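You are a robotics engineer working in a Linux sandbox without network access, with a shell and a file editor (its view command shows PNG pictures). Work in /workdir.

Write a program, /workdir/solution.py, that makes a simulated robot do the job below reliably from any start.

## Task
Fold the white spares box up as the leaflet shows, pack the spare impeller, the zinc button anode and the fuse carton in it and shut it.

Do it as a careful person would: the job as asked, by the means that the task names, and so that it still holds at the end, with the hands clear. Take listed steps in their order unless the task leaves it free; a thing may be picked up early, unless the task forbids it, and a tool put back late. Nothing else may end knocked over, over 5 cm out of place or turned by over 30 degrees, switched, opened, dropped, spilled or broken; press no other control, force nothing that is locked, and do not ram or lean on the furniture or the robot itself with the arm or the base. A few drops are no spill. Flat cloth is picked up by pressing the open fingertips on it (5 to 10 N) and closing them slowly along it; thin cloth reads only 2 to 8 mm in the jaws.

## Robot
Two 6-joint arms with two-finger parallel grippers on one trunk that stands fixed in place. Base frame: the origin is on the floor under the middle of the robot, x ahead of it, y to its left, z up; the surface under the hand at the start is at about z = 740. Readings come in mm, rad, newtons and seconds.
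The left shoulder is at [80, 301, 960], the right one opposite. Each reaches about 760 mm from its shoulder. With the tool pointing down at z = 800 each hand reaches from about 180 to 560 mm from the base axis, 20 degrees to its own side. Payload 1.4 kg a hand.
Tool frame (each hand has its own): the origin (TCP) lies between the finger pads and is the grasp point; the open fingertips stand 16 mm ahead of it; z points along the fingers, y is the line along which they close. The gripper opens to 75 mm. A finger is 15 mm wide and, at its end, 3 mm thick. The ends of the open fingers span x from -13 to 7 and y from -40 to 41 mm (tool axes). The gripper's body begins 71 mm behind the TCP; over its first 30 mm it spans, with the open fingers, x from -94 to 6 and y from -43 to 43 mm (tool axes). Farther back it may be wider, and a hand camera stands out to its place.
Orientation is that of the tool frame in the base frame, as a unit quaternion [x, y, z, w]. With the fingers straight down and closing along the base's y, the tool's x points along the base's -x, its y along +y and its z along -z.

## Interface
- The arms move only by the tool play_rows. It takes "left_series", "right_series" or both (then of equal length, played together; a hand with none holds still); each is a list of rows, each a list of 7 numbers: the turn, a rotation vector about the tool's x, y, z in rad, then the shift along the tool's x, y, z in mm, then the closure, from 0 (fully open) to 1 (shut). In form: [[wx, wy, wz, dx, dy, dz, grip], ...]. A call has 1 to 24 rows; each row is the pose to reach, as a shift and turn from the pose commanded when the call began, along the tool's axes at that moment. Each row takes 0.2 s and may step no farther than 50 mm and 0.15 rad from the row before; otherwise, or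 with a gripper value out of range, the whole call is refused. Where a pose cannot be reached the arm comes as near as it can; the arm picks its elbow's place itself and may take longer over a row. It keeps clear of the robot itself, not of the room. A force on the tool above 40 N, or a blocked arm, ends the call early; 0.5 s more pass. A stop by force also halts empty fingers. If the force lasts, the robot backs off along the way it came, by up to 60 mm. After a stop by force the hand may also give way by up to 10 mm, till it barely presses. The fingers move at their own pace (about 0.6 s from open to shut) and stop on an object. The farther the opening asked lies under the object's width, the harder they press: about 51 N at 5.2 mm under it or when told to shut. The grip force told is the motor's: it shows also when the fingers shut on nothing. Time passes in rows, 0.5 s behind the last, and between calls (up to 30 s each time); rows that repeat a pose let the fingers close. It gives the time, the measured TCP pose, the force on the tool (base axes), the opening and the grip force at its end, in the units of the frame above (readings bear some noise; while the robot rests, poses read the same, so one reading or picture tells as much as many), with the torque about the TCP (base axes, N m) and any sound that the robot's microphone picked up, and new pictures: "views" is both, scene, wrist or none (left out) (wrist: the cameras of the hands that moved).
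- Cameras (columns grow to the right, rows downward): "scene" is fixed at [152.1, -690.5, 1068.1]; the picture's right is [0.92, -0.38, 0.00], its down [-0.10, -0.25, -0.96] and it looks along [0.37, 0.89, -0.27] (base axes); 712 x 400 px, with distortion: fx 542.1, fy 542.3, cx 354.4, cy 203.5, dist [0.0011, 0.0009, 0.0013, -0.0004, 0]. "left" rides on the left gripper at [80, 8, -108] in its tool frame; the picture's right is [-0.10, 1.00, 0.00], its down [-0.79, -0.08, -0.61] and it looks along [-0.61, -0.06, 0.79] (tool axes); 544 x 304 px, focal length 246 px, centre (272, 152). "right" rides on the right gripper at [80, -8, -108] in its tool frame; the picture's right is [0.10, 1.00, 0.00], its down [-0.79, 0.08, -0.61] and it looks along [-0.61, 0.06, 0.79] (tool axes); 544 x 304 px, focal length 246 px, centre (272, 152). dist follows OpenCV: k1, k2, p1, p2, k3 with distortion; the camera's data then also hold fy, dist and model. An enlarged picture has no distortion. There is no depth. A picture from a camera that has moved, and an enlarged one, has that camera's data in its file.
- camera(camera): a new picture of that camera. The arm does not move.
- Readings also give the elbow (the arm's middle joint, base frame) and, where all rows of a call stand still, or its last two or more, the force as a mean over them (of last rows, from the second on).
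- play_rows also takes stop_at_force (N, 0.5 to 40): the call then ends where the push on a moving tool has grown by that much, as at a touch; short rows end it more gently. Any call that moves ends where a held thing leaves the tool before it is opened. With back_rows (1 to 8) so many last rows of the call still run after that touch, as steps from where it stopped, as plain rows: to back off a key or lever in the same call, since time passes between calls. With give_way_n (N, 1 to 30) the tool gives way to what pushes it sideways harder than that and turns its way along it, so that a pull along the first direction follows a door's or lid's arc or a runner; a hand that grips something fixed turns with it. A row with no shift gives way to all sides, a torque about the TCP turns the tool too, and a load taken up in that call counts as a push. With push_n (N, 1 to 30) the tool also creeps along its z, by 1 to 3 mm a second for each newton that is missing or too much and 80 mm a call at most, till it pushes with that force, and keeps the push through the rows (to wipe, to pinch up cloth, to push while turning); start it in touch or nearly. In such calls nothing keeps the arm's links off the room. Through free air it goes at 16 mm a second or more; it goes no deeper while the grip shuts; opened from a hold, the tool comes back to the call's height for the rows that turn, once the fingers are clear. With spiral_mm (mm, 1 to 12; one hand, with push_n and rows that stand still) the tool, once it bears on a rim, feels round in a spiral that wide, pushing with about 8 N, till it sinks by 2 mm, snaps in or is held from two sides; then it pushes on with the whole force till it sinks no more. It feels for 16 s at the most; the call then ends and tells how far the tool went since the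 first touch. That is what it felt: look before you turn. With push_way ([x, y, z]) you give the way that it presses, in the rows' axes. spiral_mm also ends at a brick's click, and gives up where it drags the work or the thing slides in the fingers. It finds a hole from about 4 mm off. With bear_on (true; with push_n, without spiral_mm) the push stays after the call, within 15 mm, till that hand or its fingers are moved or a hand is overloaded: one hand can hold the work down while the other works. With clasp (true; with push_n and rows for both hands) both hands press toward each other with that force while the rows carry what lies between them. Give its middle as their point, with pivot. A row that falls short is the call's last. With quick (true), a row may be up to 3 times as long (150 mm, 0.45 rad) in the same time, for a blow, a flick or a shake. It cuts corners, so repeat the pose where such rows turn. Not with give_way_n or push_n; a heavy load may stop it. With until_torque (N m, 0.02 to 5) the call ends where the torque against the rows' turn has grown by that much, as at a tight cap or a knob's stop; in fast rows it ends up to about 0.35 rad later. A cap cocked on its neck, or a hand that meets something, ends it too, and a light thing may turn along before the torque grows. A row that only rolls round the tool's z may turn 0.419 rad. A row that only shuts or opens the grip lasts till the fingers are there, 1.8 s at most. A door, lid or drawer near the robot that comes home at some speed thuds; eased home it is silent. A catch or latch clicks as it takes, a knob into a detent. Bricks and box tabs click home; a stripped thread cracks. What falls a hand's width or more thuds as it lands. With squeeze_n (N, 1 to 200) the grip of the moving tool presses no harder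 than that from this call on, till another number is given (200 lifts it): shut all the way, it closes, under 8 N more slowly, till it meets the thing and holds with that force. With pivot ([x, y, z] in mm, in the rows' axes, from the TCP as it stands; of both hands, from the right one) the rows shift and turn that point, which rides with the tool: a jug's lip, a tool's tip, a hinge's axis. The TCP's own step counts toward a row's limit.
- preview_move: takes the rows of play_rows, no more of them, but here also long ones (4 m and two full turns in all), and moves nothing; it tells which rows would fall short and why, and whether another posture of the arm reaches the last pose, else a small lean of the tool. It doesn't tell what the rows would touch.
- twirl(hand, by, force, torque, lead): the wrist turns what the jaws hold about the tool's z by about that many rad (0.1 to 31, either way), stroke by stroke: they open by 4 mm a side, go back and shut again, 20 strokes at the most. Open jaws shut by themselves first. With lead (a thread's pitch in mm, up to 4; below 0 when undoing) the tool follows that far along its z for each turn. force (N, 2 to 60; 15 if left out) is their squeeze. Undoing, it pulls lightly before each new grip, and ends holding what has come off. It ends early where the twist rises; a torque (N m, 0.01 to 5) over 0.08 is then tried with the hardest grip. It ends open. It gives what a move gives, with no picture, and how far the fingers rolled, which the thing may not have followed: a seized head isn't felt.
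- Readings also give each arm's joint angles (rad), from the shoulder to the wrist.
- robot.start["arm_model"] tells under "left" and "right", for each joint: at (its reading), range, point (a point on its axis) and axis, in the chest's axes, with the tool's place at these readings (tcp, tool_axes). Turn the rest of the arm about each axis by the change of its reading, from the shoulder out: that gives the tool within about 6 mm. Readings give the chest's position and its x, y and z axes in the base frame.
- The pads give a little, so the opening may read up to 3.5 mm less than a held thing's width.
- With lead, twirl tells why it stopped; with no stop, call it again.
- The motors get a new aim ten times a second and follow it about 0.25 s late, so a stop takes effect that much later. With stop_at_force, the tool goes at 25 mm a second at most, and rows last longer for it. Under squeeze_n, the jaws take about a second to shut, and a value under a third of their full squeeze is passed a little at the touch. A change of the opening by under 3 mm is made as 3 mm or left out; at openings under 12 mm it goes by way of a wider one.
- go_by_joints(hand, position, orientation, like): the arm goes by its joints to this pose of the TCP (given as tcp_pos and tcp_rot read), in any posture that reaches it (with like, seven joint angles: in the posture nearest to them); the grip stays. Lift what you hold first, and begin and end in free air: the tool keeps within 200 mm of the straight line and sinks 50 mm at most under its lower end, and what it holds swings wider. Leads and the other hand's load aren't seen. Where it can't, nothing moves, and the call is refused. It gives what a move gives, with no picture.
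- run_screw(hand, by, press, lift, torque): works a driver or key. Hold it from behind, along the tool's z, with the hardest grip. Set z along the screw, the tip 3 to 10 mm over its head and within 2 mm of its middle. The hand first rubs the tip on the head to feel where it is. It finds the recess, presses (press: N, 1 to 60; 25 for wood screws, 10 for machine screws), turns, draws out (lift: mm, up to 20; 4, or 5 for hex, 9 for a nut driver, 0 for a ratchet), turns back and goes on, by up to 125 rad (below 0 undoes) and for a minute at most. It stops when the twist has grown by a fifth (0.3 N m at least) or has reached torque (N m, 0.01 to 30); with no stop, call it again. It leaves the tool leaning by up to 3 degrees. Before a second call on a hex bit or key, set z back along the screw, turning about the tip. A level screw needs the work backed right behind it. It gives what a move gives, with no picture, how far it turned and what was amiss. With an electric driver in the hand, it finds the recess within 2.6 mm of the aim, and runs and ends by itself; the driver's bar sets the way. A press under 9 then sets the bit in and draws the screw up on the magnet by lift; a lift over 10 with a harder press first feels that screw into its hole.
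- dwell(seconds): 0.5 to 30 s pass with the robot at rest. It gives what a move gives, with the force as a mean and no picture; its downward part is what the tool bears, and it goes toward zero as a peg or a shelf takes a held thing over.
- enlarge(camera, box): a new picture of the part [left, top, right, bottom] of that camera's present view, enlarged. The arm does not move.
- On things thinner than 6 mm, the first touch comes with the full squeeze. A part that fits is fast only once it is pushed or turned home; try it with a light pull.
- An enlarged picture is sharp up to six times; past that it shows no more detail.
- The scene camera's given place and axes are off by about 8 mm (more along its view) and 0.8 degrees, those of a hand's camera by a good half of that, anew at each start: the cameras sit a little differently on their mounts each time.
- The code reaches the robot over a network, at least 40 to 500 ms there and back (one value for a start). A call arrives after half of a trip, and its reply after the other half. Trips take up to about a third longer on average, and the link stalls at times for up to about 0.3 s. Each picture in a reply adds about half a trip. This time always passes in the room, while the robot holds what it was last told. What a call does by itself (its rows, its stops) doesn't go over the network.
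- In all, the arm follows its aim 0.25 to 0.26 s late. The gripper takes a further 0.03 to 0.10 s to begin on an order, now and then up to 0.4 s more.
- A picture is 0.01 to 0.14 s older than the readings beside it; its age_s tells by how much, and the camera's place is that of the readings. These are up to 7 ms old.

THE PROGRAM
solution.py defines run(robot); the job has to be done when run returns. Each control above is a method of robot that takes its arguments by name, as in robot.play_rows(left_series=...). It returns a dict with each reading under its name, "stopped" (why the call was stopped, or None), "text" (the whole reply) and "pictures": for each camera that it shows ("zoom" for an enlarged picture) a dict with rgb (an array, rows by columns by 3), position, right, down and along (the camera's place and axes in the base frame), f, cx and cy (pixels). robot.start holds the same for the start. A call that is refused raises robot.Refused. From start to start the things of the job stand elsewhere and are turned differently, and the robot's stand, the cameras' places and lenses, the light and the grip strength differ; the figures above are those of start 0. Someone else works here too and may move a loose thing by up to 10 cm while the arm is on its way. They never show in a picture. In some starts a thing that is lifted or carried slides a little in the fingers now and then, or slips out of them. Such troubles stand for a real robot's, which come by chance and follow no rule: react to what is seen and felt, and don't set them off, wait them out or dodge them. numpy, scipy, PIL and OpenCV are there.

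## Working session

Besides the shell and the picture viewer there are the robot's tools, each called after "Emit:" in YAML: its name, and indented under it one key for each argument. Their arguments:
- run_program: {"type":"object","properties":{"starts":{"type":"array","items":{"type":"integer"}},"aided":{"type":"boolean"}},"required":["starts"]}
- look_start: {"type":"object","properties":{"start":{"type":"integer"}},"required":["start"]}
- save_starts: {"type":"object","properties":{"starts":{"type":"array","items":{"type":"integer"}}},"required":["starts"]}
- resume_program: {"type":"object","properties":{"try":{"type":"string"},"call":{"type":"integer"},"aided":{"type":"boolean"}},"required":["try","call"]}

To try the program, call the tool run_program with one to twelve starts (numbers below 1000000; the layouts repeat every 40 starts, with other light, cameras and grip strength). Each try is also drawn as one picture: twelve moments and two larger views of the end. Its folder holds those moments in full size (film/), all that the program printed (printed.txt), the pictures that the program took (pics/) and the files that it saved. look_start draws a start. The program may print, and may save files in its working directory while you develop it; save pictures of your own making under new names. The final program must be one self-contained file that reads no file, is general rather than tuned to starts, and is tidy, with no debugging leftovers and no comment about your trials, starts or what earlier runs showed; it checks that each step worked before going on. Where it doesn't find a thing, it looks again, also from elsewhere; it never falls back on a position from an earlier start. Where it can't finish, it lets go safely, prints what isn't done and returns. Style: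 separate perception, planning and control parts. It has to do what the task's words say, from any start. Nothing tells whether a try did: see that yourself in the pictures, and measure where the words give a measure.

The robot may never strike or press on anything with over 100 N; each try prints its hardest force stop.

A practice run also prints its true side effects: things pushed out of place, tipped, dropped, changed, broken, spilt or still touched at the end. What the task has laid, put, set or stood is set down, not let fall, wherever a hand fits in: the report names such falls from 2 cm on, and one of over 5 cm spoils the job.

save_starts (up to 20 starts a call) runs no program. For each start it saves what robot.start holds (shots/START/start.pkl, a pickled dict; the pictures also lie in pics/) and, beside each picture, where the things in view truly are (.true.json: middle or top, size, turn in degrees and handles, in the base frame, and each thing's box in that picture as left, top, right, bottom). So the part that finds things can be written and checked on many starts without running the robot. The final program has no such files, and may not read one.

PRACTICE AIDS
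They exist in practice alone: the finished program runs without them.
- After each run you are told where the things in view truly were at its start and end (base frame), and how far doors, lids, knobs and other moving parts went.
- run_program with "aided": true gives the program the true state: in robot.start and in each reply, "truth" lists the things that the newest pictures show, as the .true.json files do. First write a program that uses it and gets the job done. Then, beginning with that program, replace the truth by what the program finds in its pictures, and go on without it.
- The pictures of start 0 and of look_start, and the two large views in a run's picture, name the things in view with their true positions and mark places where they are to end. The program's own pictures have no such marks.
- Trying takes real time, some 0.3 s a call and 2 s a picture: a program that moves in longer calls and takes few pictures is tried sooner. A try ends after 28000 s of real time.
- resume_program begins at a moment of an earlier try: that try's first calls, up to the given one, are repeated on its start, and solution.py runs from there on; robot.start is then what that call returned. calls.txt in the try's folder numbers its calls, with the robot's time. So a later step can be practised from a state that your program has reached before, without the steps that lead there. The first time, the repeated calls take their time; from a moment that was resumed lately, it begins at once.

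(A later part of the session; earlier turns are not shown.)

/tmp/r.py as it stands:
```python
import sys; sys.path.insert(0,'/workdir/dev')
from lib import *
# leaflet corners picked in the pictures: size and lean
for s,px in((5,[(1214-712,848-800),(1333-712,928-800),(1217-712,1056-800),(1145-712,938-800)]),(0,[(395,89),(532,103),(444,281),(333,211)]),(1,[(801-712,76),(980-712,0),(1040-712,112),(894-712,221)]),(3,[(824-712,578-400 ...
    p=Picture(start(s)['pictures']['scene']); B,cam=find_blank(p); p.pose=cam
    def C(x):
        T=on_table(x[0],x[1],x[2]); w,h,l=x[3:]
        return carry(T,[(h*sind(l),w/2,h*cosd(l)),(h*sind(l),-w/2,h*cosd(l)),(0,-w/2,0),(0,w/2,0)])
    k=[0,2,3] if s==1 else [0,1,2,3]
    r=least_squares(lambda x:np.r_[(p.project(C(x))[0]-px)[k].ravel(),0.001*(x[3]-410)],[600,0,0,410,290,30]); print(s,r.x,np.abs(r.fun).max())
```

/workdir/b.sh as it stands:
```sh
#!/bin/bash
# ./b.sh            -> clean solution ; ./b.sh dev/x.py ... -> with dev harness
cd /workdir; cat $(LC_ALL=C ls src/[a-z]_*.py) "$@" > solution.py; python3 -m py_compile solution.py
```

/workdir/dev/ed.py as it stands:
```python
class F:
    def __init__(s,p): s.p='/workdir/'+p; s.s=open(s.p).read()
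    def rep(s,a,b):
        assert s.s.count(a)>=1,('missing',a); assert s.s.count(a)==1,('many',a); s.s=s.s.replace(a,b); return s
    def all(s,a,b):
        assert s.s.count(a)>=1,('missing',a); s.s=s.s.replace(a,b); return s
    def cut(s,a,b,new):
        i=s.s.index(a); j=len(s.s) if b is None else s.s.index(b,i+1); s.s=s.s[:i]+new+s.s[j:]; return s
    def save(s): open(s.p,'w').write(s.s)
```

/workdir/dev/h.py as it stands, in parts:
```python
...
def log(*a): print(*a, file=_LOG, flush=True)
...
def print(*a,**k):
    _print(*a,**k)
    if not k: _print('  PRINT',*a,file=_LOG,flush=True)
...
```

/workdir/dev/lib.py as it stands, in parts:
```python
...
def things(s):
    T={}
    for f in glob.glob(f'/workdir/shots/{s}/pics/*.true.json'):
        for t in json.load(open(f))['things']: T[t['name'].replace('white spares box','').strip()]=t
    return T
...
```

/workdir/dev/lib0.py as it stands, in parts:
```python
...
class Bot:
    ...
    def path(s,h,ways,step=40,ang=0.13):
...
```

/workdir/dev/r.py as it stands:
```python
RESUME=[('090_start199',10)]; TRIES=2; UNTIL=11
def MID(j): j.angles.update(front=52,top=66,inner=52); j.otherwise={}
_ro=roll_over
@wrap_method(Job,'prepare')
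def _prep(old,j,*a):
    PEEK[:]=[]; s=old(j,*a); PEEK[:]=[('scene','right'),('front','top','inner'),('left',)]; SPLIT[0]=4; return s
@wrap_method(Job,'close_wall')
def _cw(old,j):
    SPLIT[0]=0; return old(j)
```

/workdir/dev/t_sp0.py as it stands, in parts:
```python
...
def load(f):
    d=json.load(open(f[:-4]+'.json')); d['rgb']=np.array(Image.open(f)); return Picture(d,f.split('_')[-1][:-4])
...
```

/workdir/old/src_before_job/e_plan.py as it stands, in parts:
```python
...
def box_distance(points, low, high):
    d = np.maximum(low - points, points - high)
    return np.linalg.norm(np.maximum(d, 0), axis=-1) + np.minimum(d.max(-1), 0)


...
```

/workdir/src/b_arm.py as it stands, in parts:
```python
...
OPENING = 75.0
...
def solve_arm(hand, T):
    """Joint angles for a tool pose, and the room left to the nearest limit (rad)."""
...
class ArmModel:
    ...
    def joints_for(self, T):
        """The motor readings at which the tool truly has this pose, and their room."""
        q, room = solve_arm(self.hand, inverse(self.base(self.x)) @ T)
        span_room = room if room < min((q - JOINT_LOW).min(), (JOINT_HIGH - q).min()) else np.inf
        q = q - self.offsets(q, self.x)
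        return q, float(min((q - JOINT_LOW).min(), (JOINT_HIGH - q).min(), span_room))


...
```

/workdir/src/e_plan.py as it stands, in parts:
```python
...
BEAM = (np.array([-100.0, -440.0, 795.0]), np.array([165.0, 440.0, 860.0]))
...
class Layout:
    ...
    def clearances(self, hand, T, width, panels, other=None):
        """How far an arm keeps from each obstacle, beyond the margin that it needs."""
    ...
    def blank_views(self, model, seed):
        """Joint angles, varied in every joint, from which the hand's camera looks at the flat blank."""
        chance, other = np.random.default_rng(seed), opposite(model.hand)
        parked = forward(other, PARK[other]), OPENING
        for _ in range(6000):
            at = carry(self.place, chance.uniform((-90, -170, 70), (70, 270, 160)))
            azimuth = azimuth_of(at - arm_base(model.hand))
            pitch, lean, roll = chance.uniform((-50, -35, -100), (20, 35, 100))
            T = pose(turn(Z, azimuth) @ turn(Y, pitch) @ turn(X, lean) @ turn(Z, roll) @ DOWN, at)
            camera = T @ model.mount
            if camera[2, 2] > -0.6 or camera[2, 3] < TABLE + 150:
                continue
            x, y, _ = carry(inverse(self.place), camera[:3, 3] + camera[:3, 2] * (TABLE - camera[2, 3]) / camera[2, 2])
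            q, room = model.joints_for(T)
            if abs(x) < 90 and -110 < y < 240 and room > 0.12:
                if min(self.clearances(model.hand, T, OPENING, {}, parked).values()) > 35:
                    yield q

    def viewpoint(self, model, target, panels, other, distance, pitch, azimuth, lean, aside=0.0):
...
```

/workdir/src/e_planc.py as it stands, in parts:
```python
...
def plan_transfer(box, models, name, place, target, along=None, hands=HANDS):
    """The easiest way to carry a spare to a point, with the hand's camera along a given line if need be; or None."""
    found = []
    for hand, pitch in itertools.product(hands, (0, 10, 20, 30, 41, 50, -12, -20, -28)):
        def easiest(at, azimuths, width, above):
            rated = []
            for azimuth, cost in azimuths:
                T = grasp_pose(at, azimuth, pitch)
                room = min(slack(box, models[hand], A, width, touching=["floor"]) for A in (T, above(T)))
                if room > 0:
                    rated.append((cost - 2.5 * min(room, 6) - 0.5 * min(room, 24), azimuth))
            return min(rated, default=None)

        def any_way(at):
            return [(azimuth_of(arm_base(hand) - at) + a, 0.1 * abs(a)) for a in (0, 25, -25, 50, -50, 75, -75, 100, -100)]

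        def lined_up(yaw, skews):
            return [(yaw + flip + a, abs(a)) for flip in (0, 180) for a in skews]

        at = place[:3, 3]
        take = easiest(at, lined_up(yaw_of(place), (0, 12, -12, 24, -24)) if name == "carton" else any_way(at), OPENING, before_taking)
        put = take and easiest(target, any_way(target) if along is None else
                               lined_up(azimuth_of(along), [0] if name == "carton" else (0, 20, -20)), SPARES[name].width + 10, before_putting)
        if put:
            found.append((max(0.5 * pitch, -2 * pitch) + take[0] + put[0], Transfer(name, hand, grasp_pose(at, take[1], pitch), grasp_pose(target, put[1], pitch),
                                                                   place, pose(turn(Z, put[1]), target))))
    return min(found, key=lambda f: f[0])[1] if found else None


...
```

```bash
cd /workdir && cat src/d_seeb.py; sed -n 1,174p src/b_arm.py
```

```text
def log_colour(rgb):
    """For each pixel: red against green, green against blue, and brightness, all as logarithms."""
    g = np.log(cv2.GaussianBlur(rgb, (0, 0), 0.8).astype(np.float32) + 4)
    return np.dstack([g[..., 0] - g[..., 1], g[..., 1] - g[..., 2], g.mean(-1)])


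class Palette:
    """How one camera renders the white card and the table, learnt from pictures of the flat blank."""

    def __init__(self, pictures, place):
        rim, outward = BLANK_RIM
        around = rim + 22 * outward - CARD * Z

        def colour(points):
            points = carry(place, points)
            return np.median(np.vstack([sample(log_colour(p.rgb), p.project(points)[0])[p.clear(points)] for p in pictures]), 0)

        self.white, self.table = colour(rim - 15 * outward), colour(around[~on_blank(around, 12)])
        patch = place[:3, 3] + [(x, y, 0) for x in range(-450, 451, 12) for y in range(-450, 451, 12) if np.hypot(x, y) < 450]
        self.patch = patch[(patch - place[:3, 3]) @ unit(place[:3, 3] * SIDEWAYS) > -60]  # where the table is sure to be

    def tints(self, colour):
        """How warm a colour is, from 0 for the card to 1 for the table, and how far it is off the line between the two."""
        red, yellow = np.moveaxis((colour - self.white)[..., :2], -1, 0)
        warm = (red + yellow) / (self.table - self.white)[:2].sum()
        return warm, yellow - red - warm * ((self.table - self.white) @ (-1, 1, 0))

    def follow_light(self, picture, colour):
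        """Take the table's tint afresh from a picture that shows enough of it."""
        samples = sample(colour, picture.project(self.patch)[0])[picture.clear(self.patch)]
        warm, hue = self.tints(samples)
        samples = samples[(np.abs(warm - 1.05) < 0.45) & (np.abs(hue) < 0.1)]
        if len(samples) > 100:
            self.table = np.r_[np.median(samples, 0)[:2], self.table[2]]

    def classes(self, picture):
        """Which pixels look like the table, neutral, dark, mid grey and yellow, and how much like table or cut card."""
        colour = log_colour(picture.rgb)
        self.follow_light(picture, colour)
        warm, hue = self.tints(colour)
        hue, yellow = cv2.GaussianBlur(hue, (0, 0), 1.5), (colour - self.white)[..., 1]
        level = colour[..., 2] - self.table[2]
        neutral = (np.abs(warm) < 0.45) & (np.abs(hue) < 0.2)
        streak = cv2.morphologyEx(warm.clip(0) - 0.7 * level, cv2.MORPH_TOPHAT, np.ones((7, 7), np.uint8))
        olive = 5 * (hue - 0.03).clip(0)  # shaded card takes on the tint of the walls
        brown = np.maximum((warm - olive - 0.25) / 0.45, (streak - 0.1) / 0.4).clip(0, 1).astype(np.float32)
        table = (warm > 0.55) & (warm < 1.6) & (np.abs(hue) < 0.06) & (level > -1.0)
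        return {"brown": brown, "table": table, "bare": np.abs(hue) < 0.035, "neutral": neutral, "dark": (level < -0.5) & ~table,
                "grey": neutral & (level > -0.5), "yellow": (yellow > 0.45) & (hue > 0.3)}


class Bench:
    """A plan of the table, from the votes of many pictures."""

    CELL, LOW, SHAPE = 5.0, np.array([-200.0, -900.0]), (250, 360)

    def __init__(self, blank):
        self.blank = blank
        self.grid = np.stack(np.meshgrid(*map(np.arange, self.SHAPE), indexing="ij"), -1) * self.CELL + self.LOW
        self.points = np.concatenate([self.grid, np.full(self.SHAPE + (1,), TABLE)], -1)
        self.votes = {name: np.zeros(self.SHAPE, np.float32) for name in ("all", "table", "neutral")}

    def add(self, picture):
        rays = self.points - picture.pose[:3, 3]
        steep = -rays[..., 2] / np.linalg.norm(rays, axis=-1)
        weight = picture.clear(self.points) * (steep > 0.2) * steep
        card = on_blank(carry(inverse(self.blank), self.points), 8)
        pixels = picture.project(self.points)[0]
        self.votes["all"] += weight * ~card
        for name, image in (("table", picture.classes["table"] & picture.classes["bare"]), ("neutral", picture.classes["neutral"])):
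            self.votes[name] += weight * ~card * sample(image.astype(np.float32), pixels)

    def share(self, name):
        return self.votes[name] / (self.votes["all"] + 0.2)

    def leaflet(self):
        """The middle of the leaflet's foot, with x pointing to its back."""
        half = LEAFLET_SIZE[0] / 2
        x, y = np.meshgrid(*[np.arange(-50, 51) * self.CELL] * 2, indexing="ij")
        body = ((x > 0) & (x < 90) & (np.abs(y) < half)).astype(np.float32)
        around = ((x > -35) & (x < 25) & (np.abs(y) < half + 35)) * (1 - body)
        table, neutral = self.share("table"), self.share("neutral")
        found = []
        for yaw in range(-80, 81, 2):
            M = cv2.getRotationMatrix2D((50, 50), yaw, 1)
            score = sum(cv2.filter2D(image, -1, cv2.warpAffine(kernel.astype(np.float32), M, (101, 101)), borderType=cv2.BORDER_CONSTANT)
                        for image, kernel in ((neutral - 3 * table, body), (2 * table - neutral, around)))
            score[np.hypot(*np.moveaxis(self.grid, -1, 0)) < 380] = -np.inf
            i = np.unravel_index(score.argmax(), score.shape)
            found.append((float(score[i]) / body.sum(), *self.grid[i], yaw))
        score, x, y, yaw = max(found)
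        return on_table(x, y, yaw) if score > 0.5 else None

    def outline(self):
        """The rectangle that the table fills."""
        seen = self.votes["all"] / (self.votes["all"] + 0.2)
        evidence = self.share("table") + self.share("neutral") - 0.6 * seen
        away = np.linalg.norm(self.grid - self.blank[:2, 3], axis=-1)

        def totals(along, within, start):
            """The running total of the evidence, cell by cell along an axis."""
            bins = np.clip((along[within] - start) / self.CELL + 1, 0, 400).astype(int)
            return np.cumsum(np.bincount(bins, evidence[within], 401))

        found, cells = [], int(Table.WIDTH / self.CELL)
        for yaw in range(-60, 61, 2):
            x, y = np.moveaxis(self.grid @ turn(Z, yaw)[:2, :2], -1, 0)
            x0, y0 = self.blank[:2, 3] @ turn(Z, yaw)[:2, :2]
            inward = totals(-x, away < 480, 60 - x0)
            near = x0 - 60 - self.CELL * inward.argmax()
            across = totals(y, (x > near + 20) & (x < near + 400), y0 - 1000)
            found.append((inward.max() - 3 * abs(yaw), yaw, near, y0 - 1000 + self.CELL * (across[cells:] - across[:-cells]).argmax()))
        return Table(*max(found)[1:])


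def closed(mask, size):
    """The mask with its gaps up to this size filled."""
    return cv2.morphologyEx(mask.astype(np.float32), cv2.MORPH_CLOSE, cv2.getStructuringElement(cv2.MORPH_ELLIPSE, (int(size) | 1,) * 2))


def spot_spares(picture, masked):
    """Where the spares seem to lie in a picture: {name: (score, place)}; masked pixels tell nothing."""
    cell, low = 4.0, np.array([-160.0, -850.0])
    grid = np.stack(np.meshgrid(np.arange(255), np.arange(425), indexing="ij"), -1) * cell + low
    points = np.concatenate([grid, np.full(grid.shape[:2] + (1,), TABLE + 12)], -1)
    rays = points - picture.pose[:3, 3]
    pixels = picture.project(points)[0]
    seen = picture.shows(points) & (sample(masked, pixels) == 0) & (-rays[..., 2] > 0.3 * np.linalg.norm(rays, axis=-1))
    radius = np.hypot(*np.meshgrid(*[np.arange(-18, 19) * cell] * 2))

    def mean(image, inner, outer):
        kernel = ((radius >= inner) & (radius <= outer)).astype(np.float32)
        return cv2.filter2D((image * seen).astype(np.float32), -1, kernel / kernel.sum(), borderType=cv2.BORDER_CONSTANT)

    plan = {name: sample(image.astype(np.float32), pixels) for name, image in picture.classes.items()}
    other, found, plan["dark"] = 1 - plan["table"], {}, closed(plan["dark"] * seen, 5)
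    far = np.min([np.linalg.norm(grid - arm_base(hand)[:2], axis=-1) for hand in HANDS], 0) > 700
    for name, (_, colour, *_) in SPARES.items():
        if name == "carton":
            score = np.minimum(2.5 * mean(plan[colour], 0, 30), mean(other, 0, 22)) - 2.5 * mean(other, 56, 70)
        else:
            score = mean(plan[colour], 0, 19) - 2.5 * mean(other, 42, 56)
        score -= 1.5 * np.maximum(0, 0.6 - mean(plan["table"], 44, 66)) + far
        i = np.unravel_index(score.argmax(), score.shape)
        if score[i] > 0.45:
            found[name] = float(score[i]), on_table(*grid[i], 0)
    return found


def fit_spare(picture, masked, name, place):
    """Fit a spare's hull to its blot on the table: (the part of the hull that the blot fills, place)."""
    hull, zoom = SPARES[name].hull, 2
    corners = picture.project(carry(place, drum(52 if name == "carton" else 36, 52 if name == "carton" else 36, 22)))[0]
    low, high = np.clip([corners.min(0), corners.max(0) + 1], 0, picture.size).astype(int)
    window = np.s_[low[1]:high[1], low[0]:high[0]]
    blot = ~picture.classes["table"][window] & (masked[window] == 0) & (picture.covered([carry(place, 1.4 * drum(38, 38, 16))], 0)[window] > 0)
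    blot = cv2.resize(blot.astype(np.float32), None, fx=zoom, fy=zoom)
    if name == "impeller":
        blot = closed(blot, 0.5 * (high - low).mean())
    blot = cv2.GaussianBlur(blot, (0, 0), 0.08 * (high - low).mean())

    def filled(x):
        pixels = (picture.project(carry(on_table(*x), hull))[0] - low + 0.5) * zoom - 0.5
        outline = cv2.convexHull(np.round(8 * pixels).astype(np.int32))
        shape = cv2.fillConvexPoly(np.zeros(blot.shape, np.uint8), outline, 255, cv2.LINE_AA, 3) / 255.0
        return float((blot * shape).sum() / max(shape.sum(), cv2.contourArea(outline) / 64))

    x = max((np.array([*place[:2, 3], yaw]) for yaw in (range(0, 180, 12) if name == "carton" else [0])), key=filled)
    moves = np.vstack([np.zeros(3)] + [s * e for e in np.diag([1, 1, 1.5])[:3 if name == "carton" else 2] for s in (1, -1)])
    for step in (4, 4, 2, 2, 2, 1, 1, 1, 1, 0.5, 0.5, 0.5):
        x = max(x + step * moves, key=filled)
    return filled(x), on_table(*x)

# =============================================================================
# Model of an arm
# =============================================================================

# Joints as used here: azimuth, shoulder, elbow, wrist pitch, wrist yaw, roll.
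JOINT_LOW = np.array([-2.58, -1.535, 0.035, -1.535, -1.535, -2.059])
JOINT_HIGH = np.array([2.58, 2.059, 3.054, 1.535, 1.535, 2.059])
UPPER_ARM, FOREARM, FOREARM_BEND = 264.0, 252.24, 0.2402
WRIST, HAND_LENGTH, HAND_OFFSET = 74.0, 166.3, 44.0
OPENING = 75.0
TIP = np.array([0.0, 0.0, 16.0])
STIFFNESS = np.array([80.0, 80.0, 80.0, 10.0, 10.0, 10.0]) * 1000.0  # N mm / rad


def arm_base(hand):
    return np.array([60.0, 300.0 * SIDE[hand], 960.0])


def joints_read(hand, reply):
    q, s = reply[hand + "_joint angles"], SIDE[hand]
    return np.array([-s * q[0], q[1], q[3], q[4], s * (q[5] - np.pi / 2), -s * q[6]])


def arm_chain(hand, q):
    """Shoulder, elbow, wrist pitch and wrist yaw points, and the tool's pose."""
    out = np.array([np.cos(q[0]), np.sin(q[0]), 0.0])
    left = np.array([-out[1], out[0], 0.0])
    fore, pitch = q[1] + q[2] - FOREARM_BEND, q[1] + q[2] + q[3] - np.pi / 2
    shoulder = arm_base(hand) + 20.0 * out
    elbow = shoulder + UPPER_ARM * (np.sin(q[1]) * out + np.cos(q[1]) * Z)
    wrist = elbow + FOREARM * (np.sin(fore) * out + np.cos(fore) * Z)
    ahead = np.cos(pitch) * out - np.sin(pitch) * Z
    under = -np.sin(pitch) * out - np.cos(pitch) * Z
    z = np.cos(q[4]) * ahead + np.sin(q[4]) * left
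    beside = np.sin(q[4]) * ahead - np.cos(q[4]) * left
    x = np.cos(q[5]) * under - np.sin(q[5]) * beside
    y = -np.sin(q[5]) * under - np.cos(q[5]) * beside
    knuckle = wrist + WRIST * ahead
    tool = pose(np.column_stack([x, y, z]), knuckle + HAND_LENGTH * z + HAND_OFFSET * x)
    return np.array([shoulder, elbow, wrist, knuckle]), tool


def forward(hand, q):
    return arm_chain(hand, q)[1]


def stretched(q):
    return q[2] - FOREARM_BEND < 0.17


def tip_jacobian(hand, q):
    """How far the fingertip moves for each joint's turn (mm / rad)."""
    tip = carry(forward(hand, q), TIP)
    return np.column_stack([(carry(forward(hand, q + 1e-5 * e), TIP) - tip) / 1e-5 for e in np.eye(6)])


def solve_arm(hand, T):
    """Joint angles for a tool pose, and the room left to the nearest limit (rad)."""
    x, z = T[:3, 0], T[:3, 2]
    w = T[:3, 3] - HAND_LENGTH * z - HAND_OFFSET * x - arm_base(hand)
    azimuth = np.arctan2(w[1], w[0])
    out = np.array([np.cos(azimuth), np.sin(azimuth), 0.0])
    left = np.array([-out[1], out[0], 0.0])
    yaw = np.arcsin(np.clip(z @ left, -1, 1))
    pitch = np.arctan2(-z[2], z @ out)
    r, h = np.hypot(w[0], w[1]) - 20.0 - WRIST * np.cos(pitch), w[2] + WRIST * np.sin(pitch)
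    span = np.hypot(r, h)
    bend = np.arccos(np.clip((span**2 - UPPER_ARM**2 - FOREARM**2) / (2 * UPPER_ARM * FOREARM), -1, 1))
    shoulder = np.arctan2(r, h) - np.arctan2(FOREARM * np.sin(bend), UPPER_ARM + FOREARM * np.cos(bend))
    elbow = bend + FOREARM_BEND
    under = -np.sin(pitch) * out - np.cos(pitch) * Z
    beside = np.sin(yaw) * (np.cos(pitch) * out - np.sin(pitch) * Z) - np.cos(yaw) * left
    q = np.array([azimuth, shoulder, elbow, pitch - shoulder - elbow + np.pi / 2, yaw, np.arctan2(-x @ beside, x @ under)])
    room = min((q - JOINT_LOW).min(), (JOINT_HIGH - q).min(), (UPPER_ARM + FOREARM - span) / 100.0)
    return q, float(room)


class ArmModel:
    """Where the tool and its camera truly are, given what the motors read."""

    # Joint zeros, base shift and turn, camera shift and turn, sag of three joints.
    SPREAD = np.r_[np.radians([0.3, 0.5, 0.5, 2.5, 2.5, 2.5]), 8, 4, 2.5, np.radians([0.4, 0.4, 0.5]),
                   [5.0] * 3, np.radians([0.4] * 3), np.radians([0.5] * 3)]

    def __init__(self, hand, start):
        self.hand = hand
        self.usual = np.zeros(len(self.SPREAD))
        self.usual[[1, 2, 9, 10, 18, 19, 20]] = np.radians([0.15, 0.35, 0.45 * SIDE[hand], -0.45, 0.3, 0.15, 0.95])
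        self.x = self.usual.copy()
        self.lens = Picture(start["pictures"][hand], hand)
        self.mount = inverse(forward(hand, joints_read(hand, start))) @ self.lens.pose

    def offsets(self, q, x):
        fore = np.sin(q[1] + q[2] - FOREARM_BEND)
        hand = np.sin(q[1] + q[2] + q[3]) * np.cos(q[4])
        return x[:6] + np.r_[0, x[18:21] * [np.sin(q[1]) + 0.7 * fore + 0.3 * hand - 1.3, fore + 0.4 * hand - 1, hand], 0, 0]

    def base(self, x):
        foot = arm_base(self.hand)
        return shifted(about(foot, spin(x[9:12])), x[6:9])

    def tool(self, q, x=None):
        x = self.x if x is None else x
        return self.base(x) @ forward(self.hand, q + self.offsets(q, x))

    def camera_mount(self, x=None):
        x = self.x if x is None else x
        return pose(spin(x[15:18]) @ self.mount[:3, :3], self.mount[:3, 3] + x[12:15])

    def joints_for(self, T):
        """The motor readings at which the tool truly has this pose, and their room."""
        q, room = solve_arm(self.hand, inverse(self.base(self.x)) @ T)
        span_room = room if room < min((q - JOINT_LOW).min(), (JOINT_HIGH - q).min()) else np.inf
        q = q - self.offsets(q, self.x)
        return q, float(min((q - JOINT_LOW).min(), (JOINT_HIGH - q).min(), span_room))


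class Calibration:
    """Fits both arms' models, and the places where the flat blank has lain, to sightings of the blank."""

    def __init__(self, models):
        self.models, self.fingertips = models, {}
        self.sightings = {hand: [] for hand in HANDS}
        self.guesses, self.shifts = [], []

    def new_place(self, guess):
        self.guesses.append(np.array([*guess[:2, 3], yaw_of(guess)]))
        self.shifts.append(np.zeros(3))

    def place(self, index=-1, shifts=None):
        shifts = self.shifts if shifts is None else shifts
        return on_table(*(self.guesses[index] + shifts[index] * (14, 14, 1.2)))

    def add(self, hand, q, camera, information):
        """Take in a camera's pose in the frame of the blank at its latest place."""
        noise = np.linalg.inv(information) + np.diag(np.r_[[0.5] * 3, np.radians([0.15] * 3)] ** 2)
        self.sightings[hand].append((q, camera, np.linalg.cholesky(np.linalg.inv(noise)).T, len(self.guesses) - 1))

    def misfit(self, hand, u, shifts):
        model = self.models[hand]
        x = model.usual + u * model.SPREAD
        mount, out = model.camera_mount(x), [u]
        places = [self.place(i, shifts) for i in range(len(shifts))]
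        for q, camera, root, index in self.sightings[hand]:
            D = inverse(places[index] @ camera) @ model.tool(q, x) @ mount
            out.append(root @ np.r_[D[:3, 3], cv2.Rodrigues(D[:3, :3])[0].ravel()])
        if self.fingertips.get(hand):
            lens, pixels = self.fingertips[hand]
            out.append((lens.project(SEEN_TIPS, mount)[0] - pixels).ravel() / 0.4)
        return np.concatenate(out)

    def solve(self, rounds=3):
        """Refit everything; returns the remaining misfit in units of its noise."""
        n = len(ArmModel.SPREAD)
        u = np.concatenate([(m.x - m.usual) / m.SPREAD for m in map(self.models.get, HANDS)] + self.shifts)
        for _ in range(rounds):
            shared = np.arange(2 * n, len(u))
            H, g, left = np.zeros((len(u), len(u))), np.zeros(len(u)), []
            H[shared, shared], g[shared] = 1.0, u[shared]
            for k, hand in enumerate(HANDS):
                own = np.r_[k * n + np.arange(n), shared]
                r, *moved = (self.misfit(hand, w[:n], w[n:].reshape(-1, 3))
                             for w in u[own] + np.vstack([np.zeros(len(own)), 1e-4 * np.eye(len(own))]))
                J, weight = (np.array(moved) - r).T / 1e-4, 1 / np.sqrt(1 + (r / 2.5) ** 2)
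                H[np.ix_(own, own)] += J.T @ (J * weight[:, None])
                g[own] += J.T @ (weight * r)
                left += list(r[n:])
            u = u - np.linalg.solve(H, g)
        for k, model in enumerate(map(self.models.get, HANDS)):
            model.x = model.usual + u[k * n:(k + 1) * n] * model.SPREAD
        self.shifts = list(u[2 * n:].reshape(-1, 3))
        return float(np.sqrt(np.mean(np.square(left))))
```

```bash
cd /workdir && cat dev/lib.py; cat > /tmp/a.py <<'E'
import sys; sys.path.insert(0,'/workdir/dev')
from lib import *
S=pickle.load(open('runs/090_start189/sent.pkl','rb'))
for c,st,h in S:
    if 228<=c<=252:
        for hh in h:
            at,goal=st[hh][:2]
            q=solve_arm(hh,goal)[0]
            print(c,hh,goal[:3,3].round(),np.degrees(q).round(), at[:3,3].round())
E
python3 /tmp/a.py; grep -n "^ *25[01]\b" runs/090_start189/calls.txt | cut -c1-300; head -30 runs/090_start189/log.txt | cut -c1-200
```

```text
import sys,pickle,json,glob,os,numpy as np,cv2
_G={'__name__':'sol'}; exec(compile(''.join(open(f).read() for f in sorted(glob.glob('/workdir/src/[a-z]_*.py'))),'src','exec'),_G); globals().update({k:v for k,v in _G.items() if not k.startswith('__')})
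np.set_printoptions(precision=2,suppress=True,linewidth=200)
def start(s): return pickle.load(open(f'/workdir/shots/{s}/start.pkl','rb'))
def things(s):
    T={}
    for f in glob.glob(f'/workdir/shots/{s}/pics/*.true.json'):
        for t in json.load(open(f))['things']: T[t['name'].replace('white spares box','').strip()]=t
    return T
def loadpic(f):
    c=json.load(open(f.replace('.png','.json'))); c['rgb']=cv2.imread(f)[:,:,::-1]; return Picture(c,os.path.basename(f)[4:-4])
import types as _t,gzip
_m=_t.ModuleType('sol'); _m.__dict__.update(_G); sys.modules['sol']=_m
class Truth: pass
_m.Truth=Truth
for _k,_v in list(_G.items()):
    if isinstance(_v,type) and not _v.__module__.startswith(('scipy','numpy')): _v.__module__='sol'
def stage(run,k): return pickle.load(gzip.open(f'/workdir/runs/{run}/stage{k:02d}.pkl.gz'))
def rec(f): return pickle.load(gzip.open(f))
def fixpal(pals,place):
    for pal in pals.values():
        if not hasattr(pal,'patch'):
            patch = place[:3, 3] + [(x, y, 0) for x in range(-450, 451, 12) for y in range(-450, 451, 12) if np.hypot(x, y) < 450]
            pal.patch = patch[(patch - place[:3, 3]) @ unit(place[:3, 3] * SIDEWAYS) > -60]
_rec=rec
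def rec(f):
    R=_rec(f); fixpal(R['pal'],R['place']); return R
228 right [ 419. -478.  916.] [-26.  42.  61.  78.  -0.  -1.] [ 419. -478.  917.]
229 right [ 223. -752.  872.] [-70.  62.  34.  78.   0.  -1.] [ 219. -751.  870.]
231 right [ 253. -230.  951.] [ 21.   5. 109.  76.  -0.  -2.] [ 252. -229.  951.]
233 right [ 139. -204.  958.] [ 53.   1. 119.  86.  -1.  -2.] [ 138. -206.  958.]
235 right [ 246. -387.  951.] [-25.   5. 109.  76.  -0.  -2.] [ 246. -390.  950.]
237 right [ 368. -234.  929.] [12. 15. 98. 62.  0. -2.] [ 369. -235.  928.]
239 left [274.  48. 950.] [-50.  33.  71.  86.   0.   1.] [273.  46. 952.]
241 right [ 123. -407.  958.] [-57.   1. 119.  86.  -1.  -2.] [ 123. -406.  958.]
243 right [ 363. -384.  929.] [-15.  15.  98.  62.   0.  -2.] [ 364. -383.  930.]
245 left [127.  54. 950.] [-75.  15.  97.  78.   0.   2.] [126.  55. 951.]
247 left [390.  70. 929.] [-35.  35.  69.  71.  -0.   1.] [392.  69. 930.]
249 right [ 128. -100.  939.] [ 72.   9. 108.  76.  -1.  -2.] [128. -97. 939.]
250 right [  56. -112.  944.] [ 92.   8. 110.  79.  -1.  -2.] [  57. -113.  944.]
251 left [388.  72. 975.] [-35.  35.  59.  81.  -0.   1.] [389.  72. 972.]
252 right [  56. -100.  987.] [92.  9. 99. 89. -1. -2.] [  58. -100.  986.]
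250:250 574.8 s play_rows
251:251 577.3 s play_rows
STAGE 0 look over the table call 0 clock 0 15:38:09
  calibrate left 3-17 (288,-216,-54.9) true (294,-216,-54.8) misfit 0.72 tips True
  calibrate right 28-45 (286,-216,-54.9) true (294,-216,-54.8) misfit 0.69 tips True
  spares 58 r
  spares 60 r
  spares 62 r
  spares 64 r
  spares 66 r
  spares 68 l impeller(301,36,0.0) err[-1.   0.9]
  spares 70 r
  spares 72 r
  spares 74 l impeller(300,36,0.0) err[-2.5  0.4]
  spares 76 l anode(563,-14,0.0) err[-0.9  0.3]
   TEXT 78 right OOR: row 4 (row 4: meets the robot's body; short by 24.0 mm and 0.122 rad)
  PRINT A try failed, as the right arm cannot get there
  look 85 l1 (284,-216,-55.0) mis 0.81 d0.8  [2s] err(-0.6,-1.5,-0.1) 
  calibrate left 90-103 (287,-216,-54.9) true (294,-216,-54.8) misfit 0.6 tips True
  calibrate right 114-131 (285,-216,-54.9) true (294,-216,-54.8) misfit 0.65 tips True
  spares 144 r
  spares 146 r
  spares 148 r
  spares 150 r
  spares 152 r
  spares 154 l impeller(301,37,0.0) err[-0.6  1.6]
  spares 156 r
  spares 158 r
  spares 160 l impeller(300,34,0.0) err[-1.6 -0.9]
  spares 162 l anode(564,-13,0.0) err[0.9 0.9]
   TEXT 164 right OOR: row 3 (row 3: meets the robot's body; short by 3.0 mm and 0.017 rad)
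   TEXT 165 right OOR: row 1 (row 1: meets the robot's body; short by 12.0 mm and 0.07 rad)
```

```bash
cd /workdir && python3 - <<'E'
import sys; sys.path.insert(0,'dev')
from ed import F
F('src/e_plan.py').rep('''        q, room = model.joints_for(T)
        if room > 0.05:
            room = self.clearances(model.hand, T, OPENING, panels, other)
''','''        q, room = model.joints_for(T)
        off_trunk = T[0, 3] > 110 or abs(T[1, 3]) > 330
        if room > 0.05 and off_trunk and box_distance(np.linspace((T @ model.mount)[:3, 3], target, 30), *BEAM).min() > 12:
            room = self.clearances(model.hand, T, OPENING, panels, other)
''').save()
F('src/e_planc.py').rep("(0, 10, 20, 30, 41, 50, -12, -20, -28)","(0, 10, 20, 30, 41, 50, -12, -20, -28, -34, -40)").save()
E
python3 - <<'E'
import sys; sys.path.insert(0,'/workdir/dev')
from lib import *
L=pickle.load(open('/workdir/layouts.pkl','rb')); print(L[29]); 
for k,t in things(29).items(): print(k,t['centre'],t.get('yaw'))
print(os.path.exists('/workdir/real.pkl'))
E
python3 dev/mock2.py 29 35
```

```text
{'B': array([[   0.57,    0.82,    0.  ,  294.  ],
       [  -0.82,    0.57,    0.  , -216.  ],
       [   0.  ,    0.  ,    1.  ,  740.  ],
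       [   0.  ,    0.  ,    0.  ,    1.  ]]), 'L': array([[   0.9 ,    0.44,    0.  ,  545.  ],
       [  -0.44,    0.9 ,    0.  , -290.  ],
       [   0.  ,    0.  ,    1.  ,  740.  ],
       [   0.  ,    0.  ,    0.  ,    1.  ]]), 'o': (-44, np.float64(136.53210931870683), np.float64(-361.1478359582035), np.float64(738.8521640417965)), 'items': {'impeller': array([[  0.63,   0.78,   0.  , 310.  ],
       [ -0.78,   0.63,   0.  ,  36.  ],
       [  0.  ,   0.  ,   1.  , 740.  ],
       [  0.  ,   0.  ,   0.  ,   1.  ]]), 'anode': array([[ -0.09,   1.  ,   0.  , 572.  ],
       [ -1.  ,  -0.09,   0.  , -13.  ],
       [  0.  ,   0.  ,   1.  , 740.  ],
       [  0.  ,   0.  ,   0.  ,   1.  ]])}}
 [294.0, -216.0, 741.0] -55.0
spare impeller [310.0, 36.0, 751.0] -51.0
29 nodata 0s c1  {}
35 ok 18s c255 t400,40=24 a[408,293]>[460,380] c[,422,-425]>[,460,-520] {'3:arm': -18, '4:arm': -36, '5:arm': -30, '6:arm': -11, '7:arm': -20, '8:arm': -11, '9:arm': -25, '11:arm': -36, '12:arm': -17}Traceback (most recent call last):
  File "<stdin>", line 4, in <module>
KeyError: 'centre'
```

```bash
cd /workdir && python3 - <<'E'
import glob,re,collections
res=collections.defaultdict(list)
for d in sorted(glob.glob('runs/0[6-9][0-9]_start*')):
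    n=int(d.split('/')[1][:3]); s=int(d.split('start')[1])
    try: t=open(d+'/log.txt').read()
    except: continue
    if 'resumed' in t[:50]: continue
    res[s%40].append(f"{n}:{'ok' if 'ALL DONE' in t else 'F' if 'FAILED' in t else '-'}")
for k in range(40): print(k,*res[k],end=' | ')
E
echo; echo "TRIES=4" > dev/r.py; ./b.sh dev/h.py dev/r.py
```

```text
0 63:ok 77:ok | 1 66:F 73:ok 90:ok | 2 77:ok | 3 63:F 66:ok 73:F 90:ok | 4 77:ok | 5 77:ok | 6 77:ok | 7 66:F 73:ok | 8 66:F 73:ok | 9 66:ok 73:ok | 10 77:ok | 11 77:ok | 12 77:F 90:ok | 13 77:ok | 14 63:F 64:- 65:- 66:F 69:- | 15 66:F | 16 73:ok | 17 73:ok | 18 77:F 90:ok | 19 77:ok | 20 77:F 90:ok | 21 63:F 66:ok 73:ok | 22 73:ok 90:F | 23 86:F 90:ok | 24 86:ok | 25 86:ok | 26 86:ok | 27 86:ok | 28 66:F 73:ok | 29 66:F 73:F 90:F | 30 86:ok | 31 86:ok | 32 86:ok | 33 86:F 90:F | 34 86:F 90:ok | 35 60:F 61:F 62:ok 86:ok | 36 73:ok | 37 86:ok | 38 90:ok | 39 90:F | 
```

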